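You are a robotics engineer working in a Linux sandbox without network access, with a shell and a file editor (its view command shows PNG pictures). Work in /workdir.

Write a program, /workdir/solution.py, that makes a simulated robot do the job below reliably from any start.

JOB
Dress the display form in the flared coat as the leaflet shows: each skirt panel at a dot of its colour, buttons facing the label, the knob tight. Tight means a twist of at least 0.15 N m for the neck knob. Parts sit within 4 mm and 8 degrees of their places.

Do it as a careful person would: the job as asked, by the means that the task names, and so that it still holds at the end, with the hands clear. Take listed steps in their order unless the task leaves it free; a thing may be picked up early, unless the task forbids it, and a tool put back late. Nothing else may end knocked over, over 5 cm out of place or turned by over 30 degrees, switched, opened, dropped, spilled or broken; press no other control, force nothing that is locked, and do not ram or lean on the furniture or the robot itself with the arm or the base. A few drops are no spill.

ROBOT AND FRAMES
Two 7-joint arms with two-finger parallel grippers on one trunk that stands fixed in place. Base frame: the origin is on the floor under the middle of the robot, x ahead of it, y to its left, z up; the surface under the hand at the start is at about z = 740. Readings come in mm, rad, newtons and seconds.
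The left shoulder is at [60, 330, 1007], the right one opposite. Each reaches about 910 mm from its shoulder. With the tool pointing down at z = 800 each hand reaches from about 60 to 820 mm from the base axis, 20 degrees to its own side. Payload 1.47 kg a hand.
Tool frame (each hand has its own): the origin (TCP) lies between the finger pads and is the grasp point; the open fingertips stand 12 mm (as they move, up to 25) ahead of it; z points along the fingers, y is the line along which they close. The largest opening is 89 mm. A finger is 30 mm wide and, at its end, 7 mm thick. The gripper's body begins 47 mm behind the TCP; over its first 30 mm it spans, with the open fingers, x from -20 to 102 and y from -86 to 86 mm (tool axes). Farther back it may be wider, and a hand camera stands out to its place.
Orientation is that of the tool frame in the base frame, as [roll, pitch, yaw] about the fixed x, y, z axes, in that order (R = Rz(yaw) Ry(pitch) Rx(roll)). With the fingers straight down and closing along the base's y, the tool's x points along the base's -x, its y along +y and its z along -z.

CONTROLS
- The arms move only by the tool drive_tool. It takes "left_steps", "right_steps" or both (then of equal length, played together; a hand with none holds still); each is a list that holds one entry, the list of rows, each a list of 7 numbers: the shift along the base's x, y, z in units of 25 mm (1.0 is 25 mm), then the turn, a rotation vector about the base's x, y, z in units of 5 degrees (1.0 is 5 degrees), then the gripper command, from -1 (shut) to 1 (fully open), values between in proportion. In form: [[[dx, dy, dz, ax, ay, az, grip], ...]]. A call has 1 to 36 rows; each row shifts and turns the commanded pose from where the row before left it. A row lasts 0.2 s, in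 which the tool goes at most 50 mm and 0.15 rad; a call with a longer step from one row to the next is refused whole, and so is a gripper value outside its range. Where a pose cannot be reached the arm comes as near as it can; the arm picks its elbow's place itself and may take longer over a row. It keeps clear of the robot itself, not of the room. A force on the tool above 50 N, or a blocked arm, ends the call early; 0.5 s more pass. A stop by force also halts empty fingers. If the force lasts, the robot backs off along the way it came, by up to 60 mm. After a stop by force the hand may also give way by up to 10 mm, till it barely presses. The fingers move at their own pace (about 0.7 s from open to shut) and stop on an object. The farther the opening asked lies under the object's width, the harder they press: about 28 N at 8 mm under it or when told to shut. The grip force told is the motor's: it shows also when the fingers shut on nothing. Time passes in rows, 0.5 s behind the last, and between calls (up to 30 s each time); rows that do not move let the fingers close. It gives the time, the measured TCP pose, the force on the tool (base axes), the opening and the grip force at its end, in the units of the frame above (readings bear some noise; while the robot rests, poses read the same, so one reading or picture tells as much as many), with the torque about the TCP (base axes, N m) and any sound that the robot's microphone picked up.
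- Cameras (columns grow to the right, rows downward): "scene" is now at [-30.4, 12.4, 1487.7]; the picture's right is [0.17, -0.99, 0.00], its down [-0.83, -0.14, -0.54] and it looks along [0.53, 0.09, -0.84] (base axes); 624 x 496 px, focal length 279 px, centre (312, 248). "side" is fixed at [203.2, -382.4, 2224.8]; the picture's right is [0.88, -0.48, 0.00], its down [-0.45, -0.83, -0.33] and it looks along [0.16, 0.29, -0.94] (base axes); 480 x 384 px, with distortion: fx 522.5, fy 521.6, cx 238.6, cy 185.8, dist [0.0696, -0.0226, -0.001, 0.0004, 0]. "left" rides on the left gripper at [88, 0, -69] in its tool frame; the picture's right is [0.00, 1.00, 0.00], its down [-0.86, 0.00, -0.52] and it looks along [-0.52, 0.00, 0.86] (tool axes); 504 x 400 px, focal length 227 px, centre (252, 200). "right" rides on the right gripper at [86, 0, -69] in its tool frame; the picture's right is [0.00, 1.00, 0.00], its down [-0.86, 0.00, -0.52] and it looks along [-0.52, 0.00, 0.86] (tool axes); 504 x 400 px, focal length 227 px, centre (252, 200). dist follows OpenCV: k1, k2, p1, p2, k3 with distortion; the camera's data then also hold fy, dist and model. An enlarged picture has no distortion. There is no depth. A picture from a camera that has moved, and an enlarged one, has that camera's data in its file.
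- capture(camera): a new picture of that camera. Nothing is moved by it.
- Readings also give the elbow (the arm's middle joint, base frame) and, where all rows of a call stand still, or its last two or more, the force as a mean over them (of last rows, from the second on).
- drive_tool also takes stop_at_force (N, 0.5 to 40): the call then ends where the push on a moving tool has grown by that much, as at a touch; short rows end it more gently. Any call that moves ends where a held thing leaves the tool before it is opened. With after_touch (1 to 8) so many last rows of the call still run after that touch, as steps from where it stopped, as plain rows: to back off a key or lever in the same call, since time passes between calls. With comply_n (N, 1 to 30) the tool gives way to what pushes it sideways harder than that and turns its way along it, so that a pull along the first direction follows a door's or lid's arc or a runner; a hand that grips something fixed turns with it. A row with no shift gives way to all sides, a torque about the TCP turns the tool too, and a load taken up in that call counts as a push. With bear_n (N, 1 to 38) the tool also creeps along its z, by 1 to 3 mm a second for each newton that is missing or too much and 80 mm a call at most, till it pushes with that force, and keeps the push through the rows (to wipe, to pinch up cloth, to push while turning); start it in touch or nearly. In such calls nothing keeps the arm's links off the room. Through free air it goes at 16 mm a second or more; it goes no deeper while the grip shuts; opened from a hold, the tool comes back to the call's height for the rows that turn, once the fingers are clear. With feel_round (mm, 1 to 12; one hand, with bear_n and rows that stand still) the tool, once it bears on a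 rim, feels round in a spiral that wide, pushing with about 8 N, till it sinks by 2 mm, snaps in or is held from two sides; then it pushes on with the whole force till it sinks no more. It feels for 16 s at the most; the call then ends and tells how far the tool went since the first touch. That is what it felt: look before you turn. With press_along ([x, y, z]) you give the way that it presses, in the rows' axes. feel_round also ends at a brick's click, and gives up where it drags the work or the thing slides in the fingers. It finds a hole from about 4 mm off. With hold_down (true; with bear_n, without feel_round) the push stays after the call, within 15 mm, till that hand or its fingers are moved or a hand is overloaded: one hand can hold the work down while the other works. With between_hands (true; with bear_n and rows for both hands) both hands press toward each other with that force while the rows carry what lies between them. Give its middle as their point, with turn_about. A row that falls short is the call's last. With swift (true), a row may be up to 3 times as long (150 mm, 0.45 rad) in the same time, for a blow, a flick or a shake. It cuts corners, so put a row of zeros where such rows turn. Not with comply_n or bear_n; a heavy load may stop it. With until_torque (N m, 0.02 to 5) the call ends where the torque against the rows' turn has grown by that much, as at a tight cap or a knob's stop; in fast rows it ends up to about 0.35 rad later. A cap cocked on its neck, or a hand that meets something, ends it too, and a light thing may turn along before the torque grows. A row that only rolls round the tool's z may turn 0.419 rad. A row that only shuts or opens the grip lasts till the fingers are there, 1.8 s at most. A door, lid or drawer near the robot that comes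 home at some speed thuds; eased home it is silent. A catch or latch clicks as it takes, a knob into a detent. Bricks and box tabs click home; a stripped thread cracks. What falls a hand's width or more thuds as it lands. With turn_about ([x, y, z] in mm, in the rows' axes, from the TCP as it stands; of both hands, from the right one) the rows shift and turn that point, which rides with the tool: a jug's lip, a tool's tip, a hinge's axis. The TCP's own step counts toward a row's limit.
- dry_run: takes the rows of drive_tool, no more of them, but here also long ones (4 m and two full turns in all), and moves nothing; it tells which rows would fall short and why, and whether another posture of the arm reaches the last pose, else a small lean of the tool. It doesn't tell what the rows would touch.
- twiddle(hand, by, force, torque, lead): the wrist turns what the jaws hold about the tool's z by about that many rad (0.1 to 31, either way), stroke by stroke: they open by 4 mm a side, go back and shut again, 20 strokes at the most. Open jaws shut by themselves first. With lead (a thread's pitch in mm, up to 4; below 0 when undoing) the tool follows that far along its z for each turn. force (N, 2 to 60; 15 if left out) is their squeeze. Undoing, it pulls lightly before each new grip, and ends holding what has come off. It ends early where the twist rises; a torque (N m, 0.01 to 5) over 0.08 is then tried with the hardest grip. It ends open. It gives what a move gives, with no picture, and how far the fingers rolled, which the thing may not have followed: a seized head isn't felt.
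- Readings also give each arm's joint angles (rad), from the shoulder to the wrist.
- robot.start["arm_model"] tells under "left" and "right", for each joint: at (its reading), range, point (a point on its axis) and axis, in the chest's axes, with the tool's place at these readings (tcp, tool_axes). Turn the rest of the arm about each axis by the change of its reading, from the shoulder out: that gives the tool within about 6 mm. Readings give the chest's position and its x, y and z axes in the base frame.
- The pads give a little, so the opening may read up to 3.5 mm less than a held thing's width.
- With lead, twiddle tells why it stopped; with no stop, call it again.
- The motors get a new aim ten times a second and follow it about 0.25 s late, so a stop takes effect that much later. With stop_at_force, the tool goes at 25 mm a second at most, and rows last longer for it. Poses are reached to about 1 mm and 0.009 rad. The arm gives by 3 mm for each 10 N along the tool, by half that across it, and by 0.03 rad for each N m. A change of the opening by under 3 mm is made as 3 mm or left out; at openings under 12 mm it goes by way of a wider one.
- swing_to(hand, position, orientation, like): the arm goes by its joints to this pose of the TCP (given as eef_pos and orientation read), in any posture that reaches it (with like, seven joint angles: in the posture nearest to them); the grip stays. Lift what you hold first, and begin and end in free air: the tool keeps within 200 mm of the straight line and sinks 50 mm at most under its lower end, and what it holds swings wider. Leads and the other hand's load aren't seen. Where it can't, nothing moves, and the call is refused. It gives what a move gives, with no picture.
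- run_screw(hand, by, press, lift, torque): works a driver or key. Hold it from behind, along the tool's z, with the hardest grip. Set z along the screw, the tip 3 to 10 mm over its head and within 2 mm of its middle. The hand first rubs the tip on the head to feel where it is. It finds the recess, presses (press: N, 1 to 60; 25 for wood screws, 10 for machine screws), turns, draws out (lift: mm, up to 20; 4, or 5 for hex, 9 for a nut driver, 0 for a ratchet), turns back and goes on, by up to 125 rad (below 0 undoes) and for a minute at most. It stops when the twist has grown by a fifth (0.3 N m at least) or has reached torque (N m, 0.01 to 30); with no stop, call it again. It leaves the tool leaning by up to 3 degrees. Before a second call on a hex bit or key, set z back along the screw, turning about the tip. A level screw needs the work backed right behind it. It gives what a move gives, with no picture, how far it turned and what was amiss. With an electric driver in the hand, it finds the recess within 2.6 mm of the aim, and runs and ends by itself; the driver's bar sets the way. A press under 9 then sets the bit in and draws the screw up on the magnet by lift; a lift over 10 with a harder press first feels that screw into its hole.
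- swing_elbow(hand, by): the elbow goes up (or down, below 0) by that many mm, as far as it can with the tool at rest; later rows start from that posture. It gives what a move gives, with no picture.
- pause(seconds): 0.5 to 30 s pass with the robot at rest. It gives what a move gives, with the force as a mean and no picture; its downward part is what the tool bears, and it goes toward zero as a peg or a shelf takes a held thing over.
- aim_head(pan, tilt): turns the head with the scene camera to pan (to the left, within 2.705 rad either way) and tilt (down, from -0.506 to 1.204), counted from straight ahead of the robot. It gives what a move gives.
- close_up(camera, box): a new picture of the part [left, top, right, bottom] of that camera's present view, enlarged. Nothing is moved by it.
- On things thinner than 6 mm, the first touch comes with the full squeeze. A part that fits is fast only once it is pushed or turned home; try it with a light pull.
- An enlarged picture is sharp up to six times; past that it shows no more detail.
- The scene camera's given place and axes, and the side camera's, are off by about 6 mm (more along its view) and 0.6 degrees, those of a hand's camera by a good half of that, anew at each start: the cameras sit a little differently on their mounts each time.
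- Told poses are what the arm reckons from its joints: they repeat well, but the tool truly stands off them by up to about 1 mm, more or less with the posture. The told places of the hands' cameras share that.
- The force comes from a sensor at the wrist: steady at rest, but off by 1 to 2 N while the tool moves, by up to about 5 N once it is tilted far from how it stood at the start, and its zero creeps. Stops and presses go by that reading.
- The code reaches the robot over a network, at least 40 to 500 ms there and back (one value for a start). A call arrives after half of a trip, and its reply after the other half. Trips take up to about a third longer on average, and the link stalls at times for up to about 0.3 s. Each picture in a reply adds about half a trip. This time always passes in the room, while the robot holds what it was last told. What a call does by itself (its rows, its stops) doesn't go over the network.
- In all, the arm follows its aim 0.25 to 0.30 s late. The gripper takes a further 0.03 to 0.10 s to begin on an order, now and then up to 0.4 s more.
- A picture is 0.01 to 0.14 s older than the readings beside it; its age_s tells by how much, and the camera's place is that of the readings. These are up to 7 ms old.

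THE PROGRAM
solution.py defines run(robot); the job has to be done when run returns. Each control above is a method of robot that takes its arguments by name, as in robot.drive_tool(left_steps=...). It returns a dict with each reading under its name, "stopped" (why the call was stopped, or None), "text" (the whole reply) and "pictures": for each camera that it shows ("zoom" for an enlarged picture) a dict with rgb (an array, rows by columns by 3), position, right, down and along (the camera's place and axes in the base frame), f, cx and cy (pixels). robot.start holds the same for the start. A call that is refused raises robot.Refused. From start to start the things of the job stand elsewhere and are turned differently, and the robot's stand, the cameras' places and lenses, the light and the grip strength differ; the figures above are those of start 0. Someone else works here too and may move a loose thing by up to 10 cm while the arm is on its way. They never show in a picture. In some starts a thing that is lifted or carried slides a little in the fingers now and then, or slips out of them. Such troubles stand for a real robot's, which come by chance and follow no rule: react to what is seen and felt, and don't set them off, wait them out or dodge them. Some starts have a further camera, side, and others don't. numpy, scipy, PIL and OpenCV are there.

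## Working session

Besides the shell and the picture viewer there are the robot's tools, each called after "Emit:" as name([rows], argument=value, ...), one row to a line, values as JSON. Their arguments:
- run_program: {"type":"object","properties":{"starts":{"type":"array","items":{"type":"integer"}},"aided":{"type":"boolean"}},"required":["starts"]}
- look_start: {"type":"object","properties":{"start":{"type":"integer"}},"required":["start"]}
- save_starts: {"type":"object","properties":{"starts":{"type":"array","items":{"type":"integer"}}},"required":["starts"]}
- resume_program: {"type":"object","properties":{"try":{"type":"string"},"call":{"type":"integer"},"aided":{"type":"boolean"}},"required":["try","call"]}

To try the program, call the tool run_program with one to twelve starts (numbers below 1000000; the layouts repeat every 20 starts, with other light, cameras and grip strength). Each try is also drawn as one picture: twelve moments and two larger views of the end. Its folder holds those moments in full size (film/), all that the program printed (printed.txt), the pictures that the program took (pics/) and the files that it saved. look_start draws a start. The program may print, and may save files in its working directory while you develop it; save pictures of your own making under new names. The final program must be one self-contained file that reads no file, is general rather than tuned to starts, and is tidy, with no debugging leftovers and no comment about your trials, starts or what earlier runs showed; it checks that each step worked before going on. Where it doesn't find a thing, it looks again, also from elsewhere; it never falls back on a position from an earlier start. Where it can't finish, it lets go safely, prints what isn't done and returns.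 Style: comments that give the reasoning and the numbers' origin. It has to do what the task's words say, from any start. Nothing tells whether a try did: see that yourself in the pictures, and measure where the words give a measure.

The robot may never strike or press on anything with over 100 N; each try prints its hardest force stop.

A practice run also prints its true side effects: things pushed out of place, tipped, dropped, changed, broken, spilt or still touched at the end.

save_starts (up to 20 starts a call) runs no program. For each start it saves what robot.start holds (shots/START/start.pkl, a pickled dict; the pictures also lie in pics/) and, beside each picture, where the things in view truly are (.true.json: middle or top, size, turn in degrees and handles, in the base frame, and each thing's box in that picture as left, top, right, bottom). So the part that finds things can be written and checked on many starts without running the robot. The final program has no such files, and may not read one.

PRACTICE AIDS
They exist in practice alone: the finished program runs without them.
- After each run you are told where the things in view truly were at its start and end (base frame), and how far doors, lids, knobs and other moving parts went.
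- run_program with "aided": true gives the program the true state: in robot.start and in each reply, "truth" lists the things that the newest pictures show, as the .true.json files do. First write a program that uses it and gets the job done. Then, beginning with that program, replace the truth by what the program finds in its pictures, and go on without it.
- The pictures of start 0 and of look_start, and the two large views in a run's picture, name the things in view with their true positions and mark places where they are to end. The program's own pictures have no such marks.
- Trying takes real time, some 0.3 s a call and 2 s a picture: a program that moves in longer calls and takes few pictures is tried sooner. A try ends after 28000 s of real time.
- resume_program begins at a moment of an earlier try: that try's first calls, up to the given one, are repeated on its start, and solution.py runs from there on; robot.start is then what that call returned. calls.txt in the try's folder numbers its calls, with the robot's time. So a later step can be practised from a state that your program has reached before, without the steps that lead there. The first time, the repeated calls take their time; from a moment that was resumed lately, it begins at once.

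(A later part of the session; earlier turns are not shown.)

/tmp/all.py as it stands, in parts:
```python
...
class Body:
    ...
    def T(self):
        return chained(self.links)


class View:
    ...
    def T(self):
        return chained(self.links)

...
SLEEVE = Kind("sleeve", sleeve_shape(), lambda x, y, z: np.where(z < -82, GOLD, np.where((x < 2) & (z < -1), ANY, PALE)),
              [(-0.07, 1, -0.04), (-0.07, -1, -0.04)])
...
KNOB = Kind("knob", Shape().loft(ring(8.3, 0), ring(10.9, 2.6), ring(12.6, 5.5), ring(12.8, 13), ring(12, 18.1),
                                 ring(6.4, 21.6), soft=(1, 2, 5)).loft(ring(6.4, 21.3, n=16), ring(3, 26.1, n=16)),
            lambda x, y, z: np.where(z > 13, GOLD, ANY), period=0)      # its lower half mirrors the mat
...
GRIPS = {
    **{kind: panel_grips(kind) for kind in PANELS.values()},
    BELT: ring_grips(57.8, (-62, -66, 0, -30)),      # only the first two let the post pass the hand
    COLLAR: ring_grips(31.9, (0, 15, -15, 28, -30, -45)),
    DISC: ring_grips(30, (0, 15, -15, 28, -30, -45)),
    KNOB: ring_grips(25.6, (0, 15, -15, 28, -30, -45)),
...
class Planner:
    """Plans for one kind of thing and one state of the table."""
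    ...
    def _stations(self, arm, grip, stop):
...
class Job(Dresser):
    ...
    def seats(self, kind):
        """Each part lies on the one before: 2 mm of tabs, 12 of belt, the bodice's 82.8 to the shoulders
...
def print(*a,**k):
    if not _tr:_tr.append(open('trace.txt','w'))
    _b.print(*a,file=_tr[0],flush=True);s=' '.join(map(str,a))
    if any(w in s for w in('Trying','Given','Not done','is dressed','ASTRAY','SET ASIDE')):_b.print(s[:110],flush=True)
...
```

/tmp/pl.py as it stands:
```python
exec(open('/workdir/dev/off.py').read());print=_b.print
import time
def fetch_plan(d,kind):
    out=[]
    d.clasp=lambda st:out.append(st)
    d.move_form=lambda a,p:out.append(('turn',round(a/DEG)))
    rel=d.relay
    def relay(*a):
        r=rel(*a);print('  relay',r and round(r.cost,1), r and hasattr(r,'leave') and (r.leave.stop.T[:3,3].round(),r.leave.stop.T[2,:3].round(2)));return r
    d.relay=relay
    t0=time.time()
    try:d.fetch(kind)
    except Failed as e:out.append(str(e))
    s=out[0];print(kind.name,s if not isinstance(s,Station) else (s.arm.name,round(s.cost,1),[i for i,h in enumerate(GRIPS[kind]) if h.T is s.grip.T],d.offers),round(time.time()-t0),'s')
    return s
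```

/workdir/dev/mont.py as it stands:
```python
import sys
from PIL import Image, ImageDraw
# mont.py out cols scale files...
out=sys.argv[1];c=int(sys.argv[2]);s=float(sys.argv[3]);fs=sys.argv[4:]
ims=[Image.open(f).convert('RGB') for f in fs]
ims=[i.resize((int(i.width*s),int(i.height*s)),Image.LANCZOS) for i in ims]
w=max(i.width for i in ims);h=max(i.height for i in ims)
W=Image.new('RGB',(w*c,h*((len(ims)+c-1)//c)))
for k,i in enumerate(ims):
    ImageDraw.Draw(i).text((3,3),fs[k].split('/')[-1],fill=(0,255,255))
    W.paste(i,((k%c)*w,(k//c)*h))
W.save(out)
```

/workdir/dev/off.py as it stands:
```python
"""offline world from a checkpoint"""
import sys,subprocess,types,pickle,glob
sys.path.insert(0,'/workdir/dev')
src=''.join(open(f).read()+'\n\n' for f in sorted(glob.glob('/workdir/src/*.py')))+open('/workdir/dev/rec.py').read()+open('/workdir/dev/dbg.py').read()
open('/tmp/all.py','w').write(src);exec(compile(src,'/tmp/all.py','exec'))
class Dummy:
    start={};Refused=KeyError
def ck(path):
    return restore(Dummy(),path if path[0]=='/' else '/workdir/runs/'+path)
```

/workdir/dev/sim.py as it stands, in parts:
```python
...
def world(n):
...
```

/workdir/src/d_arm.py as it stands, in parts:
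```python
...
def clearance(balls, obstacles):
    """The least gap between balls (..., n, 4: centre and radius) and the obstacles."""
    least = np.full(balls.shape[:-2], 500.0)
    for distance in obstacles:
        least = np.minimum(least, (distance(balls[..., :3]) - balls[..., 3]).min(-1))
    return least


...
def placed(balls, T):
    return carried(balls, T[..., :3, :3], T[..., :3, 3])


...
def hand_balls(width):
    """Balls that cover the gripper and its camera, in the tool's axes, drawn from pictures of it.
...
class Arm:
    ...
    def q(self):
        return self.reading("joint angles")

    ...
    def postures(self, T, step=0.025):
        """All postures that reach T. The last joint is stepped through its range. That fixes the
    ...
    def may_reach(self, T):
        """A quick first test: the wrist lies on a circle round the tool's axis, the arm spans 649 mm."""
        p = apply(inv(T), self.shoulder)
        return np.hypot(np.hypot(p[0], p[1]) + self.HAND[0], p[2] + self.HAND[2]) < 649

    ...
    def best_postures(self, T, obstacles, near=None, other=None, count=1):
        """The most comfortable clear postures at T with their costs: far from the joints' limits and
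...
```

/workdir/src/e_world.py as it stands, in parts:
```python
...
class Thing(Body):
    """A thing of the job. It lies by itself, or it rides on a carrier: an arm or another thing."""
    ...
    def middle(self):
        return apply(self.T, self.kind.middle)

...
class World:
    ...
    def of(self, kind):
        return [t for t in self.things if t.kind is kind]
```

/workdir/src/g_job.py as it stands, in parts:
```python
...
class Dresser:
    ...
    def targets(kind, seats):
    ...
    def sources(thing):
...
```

```bash
cd /tmp; python3 /workdir/dev/mont.py m.png 3 0.85 p97.png p101.png p326.png p328.png p242.png p639.png; cd /workdir/runs;  grep -n -A22 "CHAOS drop sleeve" 031_start4/trace.txt | grep -v "carried" | cut -c1-200 | head -24; grep -E "LAID|take|FOUND|second|ASTRAY" 031_start2/trace.txt | cut -c1-170 | head -32
```

```text
191:CHAOS drop sleeve [ 634.  -17. 1002.] [-0.09  0.13  0.99]
192-Trying again: chaos drop.
193-Looking again: the sleeve has gone astray.
194-[506 1000s] ASTRAY sleeve [ 634.  -17. 1002.] left
195-[506 1000s] checkpoint  1246
196-[516] second look sleeve 0.97 [710. -85. 760.] [0.1  0.99 0.05] -> (array([711., -85., 759.]), array([0.1 , 0.99, 0.06])) [np.float64(0.97)] 10
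197-[516 1017s] FOUND sleeve [711. -85. 759.] up [0.1  0.99 0.06]
198-[516 1017s] checkpoint  1260
199-   truth [('leeve', [670.0, 406.0, 815.0], 2), ('leeve', [712.0, -84.0, 758.0], 87)]
200-[522 1026s] refit sleeve 0.82 2 moved [ 0.3 -0.5  0.2  0.1  1.5  0.3]
201-[525 1036s] take sleeve left True cost 0.0 grip [4] w 20.7 F [-2.4  2.3  0.7]
202-[528 1038s] refit sleeve 0.88 2 moved [-0.7 -0.5  0.1  0.6 -1.4  1.3]
204-[532 1042s] refit sleeve 0.93 2 moved [ 0.   0.1  0.1 -0.1 -0.   0.1]
205-[532 1042s]   sight [25.2 -0.6 43.7 -0.   0.1  0.1] F [-0.2  1.3 -0.1] w 20.7
206-[535 1046s] refit sleeve 0.88 2 moved [-0.4  0.1  0.6  0.   0.1 -0.1]
207-[535 1046s]   sight [ 0.9 -0.4 23.9 -0.   0.   0.2] F [-0.3  0.9  0.1] w 20.7
208-[538 1052s] refit sleeve 0.82 2 moved [-0.2  0.1  0.1  0.2 -0.1 -0.1]
209-[538 1052s]   sight [-0.4 -0.3  0.3 -0.  -0.1  0.2] F [-0.5  1.   0.9] w 20.7
210-[542 1057s] refit sleeve 0.87 2 moved [-0.4 -0.3  0.   0.1  0.1 -0.1]
211-[542 1057s] INSPECT sleeve True [-0.3 -0.3  0.   0.3  0.2  0.3] form [580.9  25.4 765.7] 179.3
212-[542 1057s] checkpoint  1310
213-[549 1077s] refit sleeve 0.96 2 moved [ 0.4 -0.7  0.7  0.   0.3  0.5]
--
218:CHAOS drop sleeve [707. -86. 862.] [-0.05  1.    0.06]
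[47 125s] take red panel left True cost 0.0 grip [0] w 10.1 F [ 0.3 -0.1  0.2]
[53 134s] ASTRAY red panel [485. 179. 901.] left
[63] second look red panel 0.77 [459. 135. 764.] [-0.89  0.38 -0.26] -> (array([460., 135., 762.]), array([ 0.83, -0.37,  0.42])) [np.float64(0.94)] 10
[63 151s] FOUND red panel [460. 135. 762.] up [ 0.83 -0.37  0.42]
[70 162s] take red panel left True cost 0.0 grip [0] w 10.1 F [ 0.1 -0.1  0.1]
[96 193s] take red panel left True cost 0.0 grip [0] w 10.1 F [-0.1 -0.1  0.3]
[109 224s] ASTRAY red panel [433. 269. 745.] None
[117] second look red panel 0.92 [530. 303. 758.] [ 0.87 -0.01  0.5 ] -> (array([529., 302., 766.]), array([0.79, 0.01, 0.61])) [np.float64(0.9)] 10
[117 236s] FOUND red panel [529. 302. 766.] up [0.79 0.01 0.61]
[129 253s] take red panel left True cost 0.0 grip [7] w 10.1 F [ 0.5 -0.1  0.4]
[157 296s] take red panel left True cost 0.0 grip [0] w 10.1 F [ 0.4 -0.1  0. ]
[183 344s] take form left True cost 0.0 grip [0] w 7.2 F [-2.5  0.3  0.2]
[203 385s] ASTRAY red panel [529. 302. 766.] None
[209] second look red panel 0.52 [405. 131. 761.] [-0.75  0.45 -0.49] -> (array([414., 173., 760.]), array([-0.92,  0.  , -0.39])) [np.float64(0.83)] 60
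[209 395s] FOUND red panel [414. 173. 760.] up [-0.92  0.   -0.39]
[218 413s] take red panel left True cost 0.0 grip [1] w 10.1 F [-0.5  0.1  2.2]
[236 431s] ASTRAY red panel [414. 173. 760.] None
[241] second look red panel 0.67 [414. 174. 761.] [-0.92  0.   -0.38] -> (array([414., 173., 761.]), array([-0.92, -0.  , -0.39])) [np.float64(0.78)] 56
[241 443s] FOUND red panel [414. 173. 761.] up [-0.92 -0.   -0.39]
[242 443s] ASTRAY red panel [414. 173. 761.] None
[246] second look red panel 0.71 [414. 174. 760.] [-0.92 -0.   -0.39] -> (array([415., 175., 760.]), array([-0.92,  0.02, -0.39])) [np.float64(0.82)] 56
[246 459s] FOUND red panel [415. 175. 760.] up [-0.92  0.02 -0.39]
[247 459s] ASTRAY red panel [415. 175. 760.] None
[251] second look red panel 0.68 [414. 174. 761.] [-0.92  0.   -0.39] -> (array([415., 175., 760.]), array([-0.92,  0.02, -0.39])) [np.float64(0.82)] 56
[251 474s] FOUND red panel [415. 175. 760.] up [-0.92  0.02 -0.39]
[252 474s] ASTRAY red panel [415. 175. 760.] None
[256] second look red panel 0.71 [414. 173. 761.] [-0.92  0.   -0.38] -> (array([415., 175., 760.]), array([-0.92,  0.02, -0.39])) [np.float64(0.82)] 56
[256 488s] FOUND red panel [415. 175. 760.] up [-0.92  0.02 -0.39]
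[257 488s] ASTRAY red panel [415. 175. 760.] None
[261] second look red panel 0.68 [414. 174. 760.] [-0.92 -0.   -0.39] -> (array([415., 175., 760.]), array([-0.92,  0.02, -0.4 ])) [np.float64(0.8)] 56
[261 502s] FOUND red panel [415. 175. 760.] up [-0.92  0.02 -0.4 ]
[262 502s] ASTRAY red panel [415. 175. 760.] None
```

View /tmp/m.png

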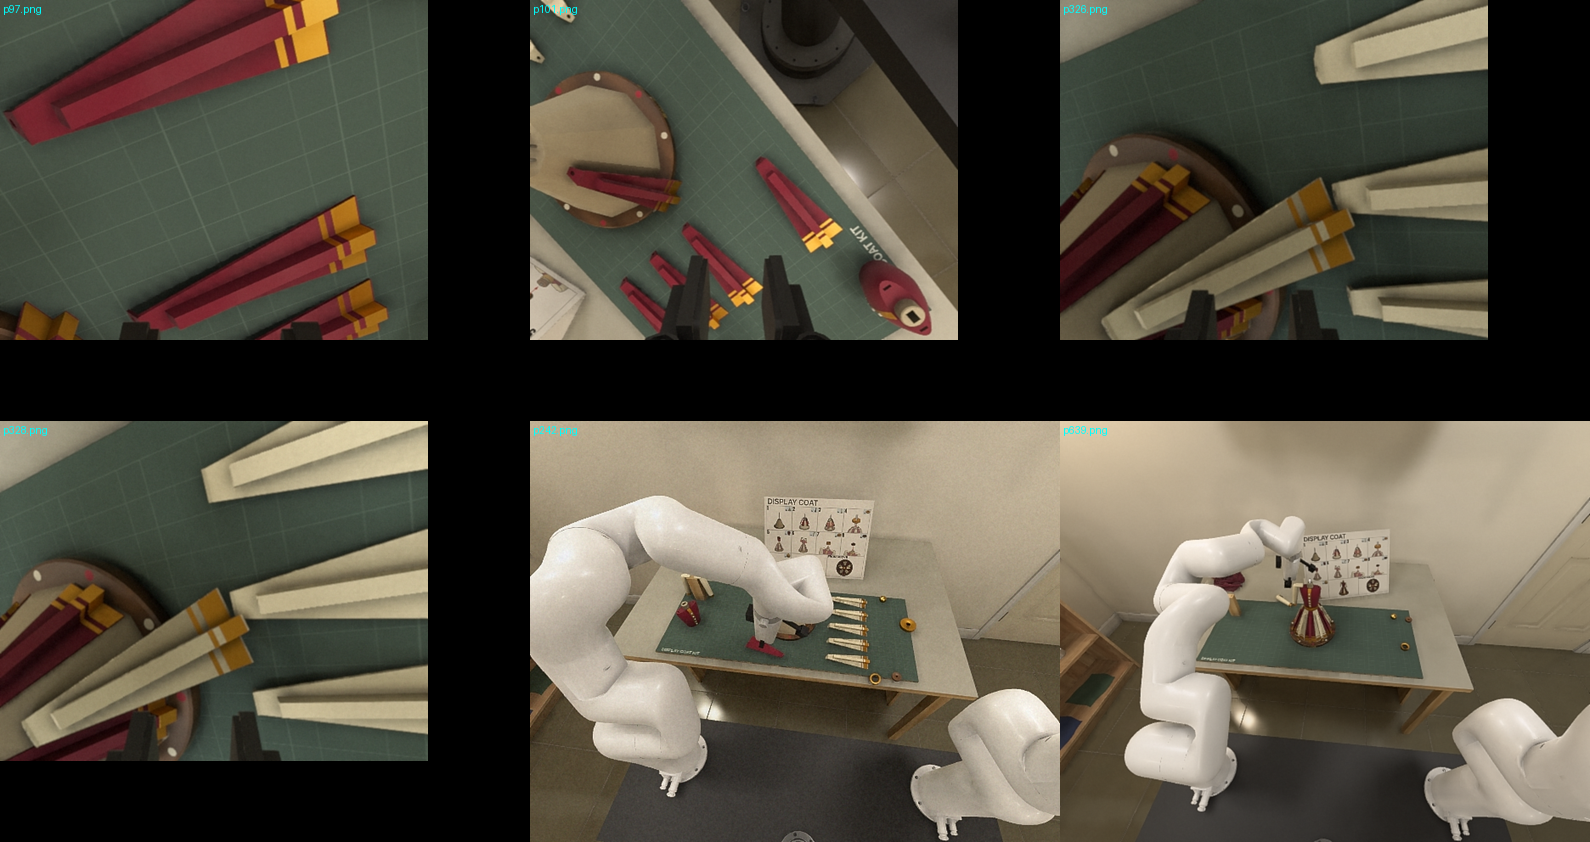

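```bash
cd /workdir; cat > /tmp/why.py <<'E'
exec(open('/tmp/pl.py').read())
def why(d,t):
    w=d.world;print(t.kind.name,t.middle.round(),t.T[2,:3].round(2),t.T[:3,2].round(2))
    obstacles=w.obstacles(but=t);itself=[t.distance];P=Planner(w,t.kind);tg=d.targets(t.kind,d.seats(t.kind)) if t.kind is not KNOB else []
    for stop in d.sources(t):
      for i,grip in enumerate(GRIPS[t.kind]):
        for arm in w.arms:
            tool=stop.T@grip.T
            if not arm.may_reach(tool):continue
            n=len(arm.postures(tool))
            if not n:continue
            cl=clearance(placed(hand_balls(grip.opening),tool),obstacles)
            if cl<-4:continue
            cs=clearance(placed(hand_balls(grip.opening),tool),itself)
            cw=clearance(placed(hand_balls(grip.width),tool),obstacles)
            print(i,arm.name,n,'clear',cl.round(1),cs.round(1),cw.round(1),[round(s.cost,1) for s in P._stations(arm,grip,stop)],'to',[[round(float(s.cost),1) for s in P._stations(arm,grip,x)][:1] for x in tg])
E
cat > /tmp/w1.py <<'E'
exec(open('/tmp/why.py').read())
d=ck('031_start16/ck0638.pkl');why(d,d.world.things[-1])
d=ck('031_start4/ck0542.pkl');why(d,[t for t in d.world.of(SLEEVE) if not t.sits][0])
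E
ls runs/031_start16/ck06*; python3 /tmp/w1.py; grep -E "LAID|take|FOUND|second|ASTRAY|CHAOS" runs/031_start16/trace.txt | cut -c1-170 | head -34
```

```text
runs/031_start16/ck0608.pkl
runs/031_start16/ck0633.pkl
runs/031_start16/ck0638.pkl
runs/031_start16/ck0639.pkl
runs/031_start16/ck0643.pkl
runs/031_start16/ck0644.pkl
runs/031_start16/ck0648.pkl
runs/031_start16/ck0649.pkl
runs/031_start16/ck0653.pkl
runs/031_start16/ck0654.pkl
runs/031_start16/ck0658.pkl
runs/031_start16/ck0659.pkl
runs/031_start16/ck0663.pkl
runs/031_start16/ck0664.pkl
runs/031_start16/ck0668.pkl
runs/031_start16/ck0669.pkl
runs/031_start16/ck0673.pkl
runs/031_start16/ck0674.pkl
runs/031_start16/ck0678.pkl
runs/031_start16/ck0679.pkl
runs/031_start16/ck0683.pkl
runs/031_start16/ck0684.pkl
runs/031_start16/ck0688.pkl
runs/031_start16/ck0689.pkl
runs/031_start16/ck0693.pkl
runs/031_start16/ck0694.pkl
runs/031_start16/ck0698.pkl
runs/031_start16/ck0699.pkl
sleeve [775. 265. 755.] [0.46 0.88 0.11] [0.41 0.91 0.11]
5 left 88 clear -1.3 4.0 0.0 [] to [[], []]
26 left 87 clear -1.3 4.0 0.0 [] to [[], []]
sleeve [711. -85. 759.] [0.1  0.99 0.06] [0.98 0.2  0.06]
8 right 88 clear -0.3 4.2 -0.0 [] to [[], []]
10 left 95 clear 1.1 4.1 1.3 [] to [[], []]
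10 right 254 clear 1.1 4.1 1.3 [np.float64(0.8), np.float64(0.8), np.float64(1.0)] to [[], []]
12 left 138 clear -1.1 4.2 -1.1 [] to [[], []]
12 right 660 clear -1.1 4.2 -1.1 [] to [[], []]
29 right 57 clear -0.3 4.2 -0.0 [] to [[], []]
30 left 91 clear 1.1 4.1 1.3 [] to [[], []]
30 right 283 clear 1.1 4.1 1.3 [np.float64(0.8), np.float64(0.8), np.float64(1.7)] to [[], []]
[45 138s] take red panel left True cost 0.0 grip [0] w 10.0 F [ 0.1 -0.1  0.4]
CHAOS drop red panel [705. 306. 848.] [0.81 0.02 0.58]
[52 147s] ASTRAY red panel [705. 306. 848.] left
[59] second look red panel 0.89 [704. 299. 755.] [0.88 0.   0.47] -> (array([705., 299., 754.]), array([0.88, 0.  , 0.47])) [np.float64(0.94)] 10
[59 158s] FOUND red panel [705. 299. 754.] up [0.88 0.   0.47]
[69 175s] take red panel left True cost 0.0 grip [0] w 10.0 F [ 0.4 -0.1  0.4]
[96 215s] take red panel left True cost 0.0 grip [0] w 10.0 F [ 0.3 -0.3  0.8]
CHAOS drop red panel [537. 313. 864.] [0.51 0.21 0.84]
[107 250s] ASTRAY red panel [494. 178. 745.] None
[113] second look red panel 0.85 [546. 334. 769.] [-0.93 -0.13 -0.35] -> (array([546., 333., 769.]), array([0.88, 0.2 , 0.42])) [np.float64(0.86)] 10
[113 259s] FOUND red panel [546. 333. 769.] up [0.88 0.2  0.42]
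[121 274s] take red panel left True cost 0.0 grip [0] w 10.0 F [ 0.1 -0.1  0.3]
[144 318s] take red panel left True cost 0.0 grip [0] w 10.0 F [0.1 0.1 0.5]
[168 371s] take form left True cost 0.0 grip [0] w 7.2 F [-1.1  0.  -0.3]
[188 416s] ASTRAY red panel [546. 333. 769.] None
[203] second look red panel 0.56 [951. 554. 755.] [-0.88  0.33 -0.34] -> None [] 0
[206] second look red panel 0.51 [905. 664. 751.] [-0.91 -0.31 -0.28] -> None [np.float64(0.46)] 60
[224] second look red panel 0.5 [438.  40. 759.] [-0.8   0.42 -0.43] -> (array([432.,  20., 759.]), array([-0.92, -0.01, -0.39])) [np.float64(0.88)] 58
[224 491s] FOUND red panel [432.  20. 759.] up [-0.92 -0.01 -0.39]
[232 509s] take red panel left True cost 0.0 grip [1] w 10.0 F [ 0.  -0.2 -0.2]
[262 567s] take red panel left False cost 5.7 grip [17] w 44.0 F [-0.6 -0.3 -0.2]
[262 567s] ASTRAY red panel [433.  20. 757.] None
[266] second look red panel 0.72 [433.  21. 760.] [-0.92 -0.01 -0.39] -> (array([432.,  21., 760.]), array([-0.92, -0.01, -0.39])) [np.float64(0.79)] 56
[266 578s] FOUND red panel [432.  21. 760.] up [-0.92 -0.01 -0.39]
[276 611s] take red panel left True cost 3.9 grip [17] w 23.2 F [-0.4 -0.4 -0.3]
[287 633s] ASTRAY red panel [494. 304. 800.] None
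[293] second look red panel 0.96 [477. 284. 755.] [ 0.88 -0.01  0.47] -> (array([477., 284., 754.]), array([0.88, 0.  , 0.47])) [np.float64(0.89)] 10
[293 643s] FOUND red panel [477. 284. 754.] up [0.88 0.   0.47]
[301 656s] take red panel left True cost 0.0 grip [1] w 10.0 F [-0.3 -0.1 -0.1]
[334 730s] take form left True cost 0.0 grip [0] w 6.8 F [-1.7  0.7 -0.4]
[357 785s] take cream panel right True cost 0.3 grip [0] w 10.0 F [ 0.4 -0.5 -0.2]
[381 818s] take cream panel right True cost 0.0 grip [0] w 10.0 F [ 0.6 -0.5  0.1]
[404 857s] take cream panel right True cost 0.0 grip [0] w 10.0 F [ 0.3 -0.4  0.3]
[433 916s] take cream panel left True cost 0.0 grip [0] w 10.0 F [-0.5 -0.6  0.5]
```

```bash
cd /workdir; cat > /tmp/w2.py <<'E'
exec(open('/tmp/why.py').read())
d=ck('031_start4/ck0516.pkl');w=d.world;K=SLEEVE
obstacles=w.obstacles();P=Planner(w,K)
for x in d.targets(K,d.seats(K)):
  print('seat',x.T[:3,3].round(),x.T[:3,1].round())
  for i,grip in enumerate(GRIPS[K]):
    if grip.width>20:continue
    tool=x.T@grip.T
    for arm in w.arms:
        if not arm.may_reach(tool) or not len(arm.postures(tool)):continue
        b=placed(hand_balls(grip.opening),tool);c=np.array([clearance(q[None,None],obstacles)[0] for q in b]);k=c.argmin()
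        cs=clearance(placed(hand_balls(grip.opening),tool),[Thing(K,x.T).distance])
        bp=arm.best_postures(tool,obstacles,other=Arm.REST,count=3)
        print(i,arm.name,tool[:3,2].round(2),tool[:3,0].round(2),len(arm.postures(tool)),c.min().round(1),hand_balls(grip.opening)[k].round(),cs.round(1),[round(float(c),1) for _,c in bp],len(list(P._stations(arm,grip,x))))
E
python3 /tmp/w2.py
```

```text
seat [581.  -5. 987.] [ 1. -0. -0.]
16 left [ 1.   -0.01 -0.  ] [0.   0.17 0.98] 537 2.3 [  4. -23.  11.   6.] 4.2 [0.0, 1.1, 2.8] 3
16 right [ 1.   -0.01 -0.  ] [0.   0.17 0.98] 509 2.3 [  4. -23.  11.   6.] 4.2 [0.0, 0.0, 0.0] 3
17 left [ 0.9  -0.08 -0.42] [0.43 0.15 0.89] 654 4.5 [  4. -23.  11.   6.] 4.2 [0.0, 0.0, 0.0] 3
17 right [ 0.9  -0.08 -0.42] [0.43 0.15 0.89] 551 4.5 [  4. -23.  11.   6.] 4.2 [0.0, 0.0, 0.0] 3
18 left [0.91 0.06 0.41] [-0.42  0.16  0.89] 117 3.4 [  4. -23.  11.   6.] 4.1 [0.6, 1.2, 2.0] 3
18 right [0.91 0.06 0.41] [-0.42  0.16  0.89] 127 3.4 [  4. -23.  11.   6.] 4.1 [0.6, 1.4, 1.4] 3
19 left [ 0.7  -0.13 -0.7 ] [0.71 0.12 0.7 ] 343 3.9 [  4. -23.  11.   6.] 4.2 [0.0, 0.0, 0.0] 3
19 right [ 0.7  -0.13 -0.7 ] [0.71 0.12 0.7 ] 304 3.9 [  4. -23.  11.   6.] 4.2 [0.0, 0.0, 0.0] 3
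20 left [0.71 0.12 0.7 ] [-0.7   0.13  0.7 ] 65 -3.6 [  0. -41. -37.  15.] 4.2 [] 0
20 right [0.71 0.12 0.7 ] [-0.7   0.13  0.7 ] 75 -3.6 [  0. -41. -37.  15.] 4.2 [] 0
37 left [ 1.   -0.01 -0.  ] [-0.   -0.17 -0.98] 541 2.3 [-4. 23. 11.  6.] 4.2 [0.0, 0.0, 0.2] 3
37 right [ 1.   -0.01 -0.  ] [-0.   -0.17 -0.98] 510 2.3 [-4. 23. 11.  6.] 4.2 [0.0, 0.0, 0.1] 3
38 left [0.91 0.06 0.41] [ 0.42 -0.16 -0.89] 121 -2.2 [ 93.   0. -82.  25.] 4.1 [0.6, 0.7, 1.4] 0
38 right [0.91 0.06 0.41] [ 0.42 -0.16 -0.89] 141 -2.2 [ 93.   0. -82.  25.] 4.1 [0.6, 1.3, 1.4] 0
39 left [ 0.9  -0.08 -0.42] [-0.43 -0.15 -0.89] 647 4.5 [-4. 23. 11.  6.] 4.2 [0.0, 0.0, 0.0] 3
39 right [ 0.9  -0.08 -0.42] [-0.43 -0.15 -0.89] 546 4.5 [-4. 23. 11.  6.] 4.2 [0.0, 0.0, 0.0] 3
40 left [0.71 0.12 0.7 ] [ 0.7  -0.13 -0.7 ] 92 -16.0 [ 93.   0. -82.  25.] 4.2 [] 0
40 right [0.71 0.12 0.7 ] [ 0.7  -0.13 -0.7 ] 100 -16.0 [ 93.   0. -82.  25.] 4.2 [] 0
41 left [ 0.7  -0.13 -0.7 ] [-0.71 -0.12 -0.7 ] 356 3.9 [-4. 23. 11.  6.] 4.2 [0.0, 0.0, 0.0] 3
41 right [ 0.7  -0.13 -0.7 ] [-0.71 -0.12 -0.7 ] 299 3.9 [-4. 23. 11.  6.] 4.2 [0.0, 0.0, 0.0] 2
seat [582.  55. 987.] [-1.  0.  0.]
8 left [ 1.   -0.01 -0.  ] [ 0.   -0.17  0.99] 423 2.3 [ 4. 23. 11.  6.] 4.2 [0.0, 0.0, 0.0] 3
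8 right [ 1.   -0.01 -0.  ] [ 0.   -0.17  0.99] 380 2.3 [ 4. 23. 11.  6.] 4.2 [0.0, 0.0, 0.3] 3
9 left [ 0.91  0.06 -0.42] [ 0.42 -0.16  0.89] 623 4.5 [ 4. 23. 11.  6.] 4.2 [0.0, 0.0, 0.0] 3
9 right [ 0.91  0.06 -0.42] [ 0.42 -0.16  0.89] 469 4.5 [ 4. 23. 11.  6.] 4.2 [0.0, 0.0, 0.2] 3
10 left [ 0.91 -0.08  0.41] [-0.42 -0.15  0.89] 149 3.4 [ 4. 23. 11.  6.] 4.1 [0.9, 1.1, 1.1] 3
10 right [ 0.91 -0.08  0.41] [-0.42 -0.15  0.89] 122 3.4 [ 4. 23. 11.  6.] 4.1 [0.9, 0.9, 2.0] 3
11 left [ 0.71  0.11 -0.7 ] [ 0.71 -0.13  0.7 ] 347 3.9 [ 4. 23. 11.  6.] 4.2 [0.0, 0.0, 0.0] 3
11 right [ 0.71  0.11 -0.7 ] [ 0.71 -0.13  0.7 ] 341 3.9 [ 4. 23. 11.  6.] 4.2 [0.0, 0.0, 0.0] 3
12 left [ 0.71 -0.13  0.7 ] [-0.71 -0.11  0.7 ] 81 -3.3 [  0.  41. -37.  15.] 4.2 [] 0
12 right [ 0.71 -0.13  0.7 ] [-0.71 -0.11  0.7 ] 73 -3.3 [  0.  41. -37.  15.] 4.2 [] 0
29 left [ 1.   -0.01 -0.  ] [-0.    0.17 -0.99] 423 2.3 [ -4. -23.  11.   6.] 4.2 [0.0, 0.0, 0.0] 3
29 right [ 1.   -0.01 -0.  ] [-0.    0.17 -0.99] 382 2.3 [ -4. -23.  11.   6.] 4.2 [0.0, 0.0, 0.1] 3
30 left [ 0.91 -0.08  0.41] [ 0.42  0.15 -0.89] 172 -2.9 [ 93.   0. -82.  25.] 4.1 [0.6, 1.1, 1.1] 0
30 right [ 0.91 -0.08  0.41] [ 0.42  0.15 -0.89] 138 -2.9 [ 93.   0. -82.  25.] 4.1 [0.9, 0.9, 1.6] 0
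31 left [ 0.91  0.06 -0.42] [-0.42  0.16 -0.89] 622 4.5 [ -4. -23.  11.   6.] 4.2 [0.0, 0.0, 0.0] 3
31 right [ 0.91  0.06 -0.42] [-0.42  0.16 -0.89] 471 4.5 [ -4. -23.  11.   6.] 4.2 [0.0, 0.0, 0.0] 3
32 left [ 0.71 -0.13  0.7 ] [ 0.71  0.11 -0.7 ] 107 -15.3 [ 93.   0. -82.  25.] 4.2 [] 0
32 right [ 0.71 -0.13  0.7 ] [ 0.71  0.11 -0.7 ] 89 -15.3 [ 93.   0. -82.  25.] 4.2 [] 0
33 left [ 0.71  0.11 -0.7 ] [-0.71  0.13 -0.7 ] 345 3.9 [ -4. -23.  11.   6.] 4.2 [0.0, 0.0, 0.0] 3
33 right [ 0.71  0.11 -0.7 ] [-0.71  0.13 -0.7 ] 340 3.9 [ -4. -23.  11.   6.] 4.2 [0.0, 0.0, 0.0] 3
```

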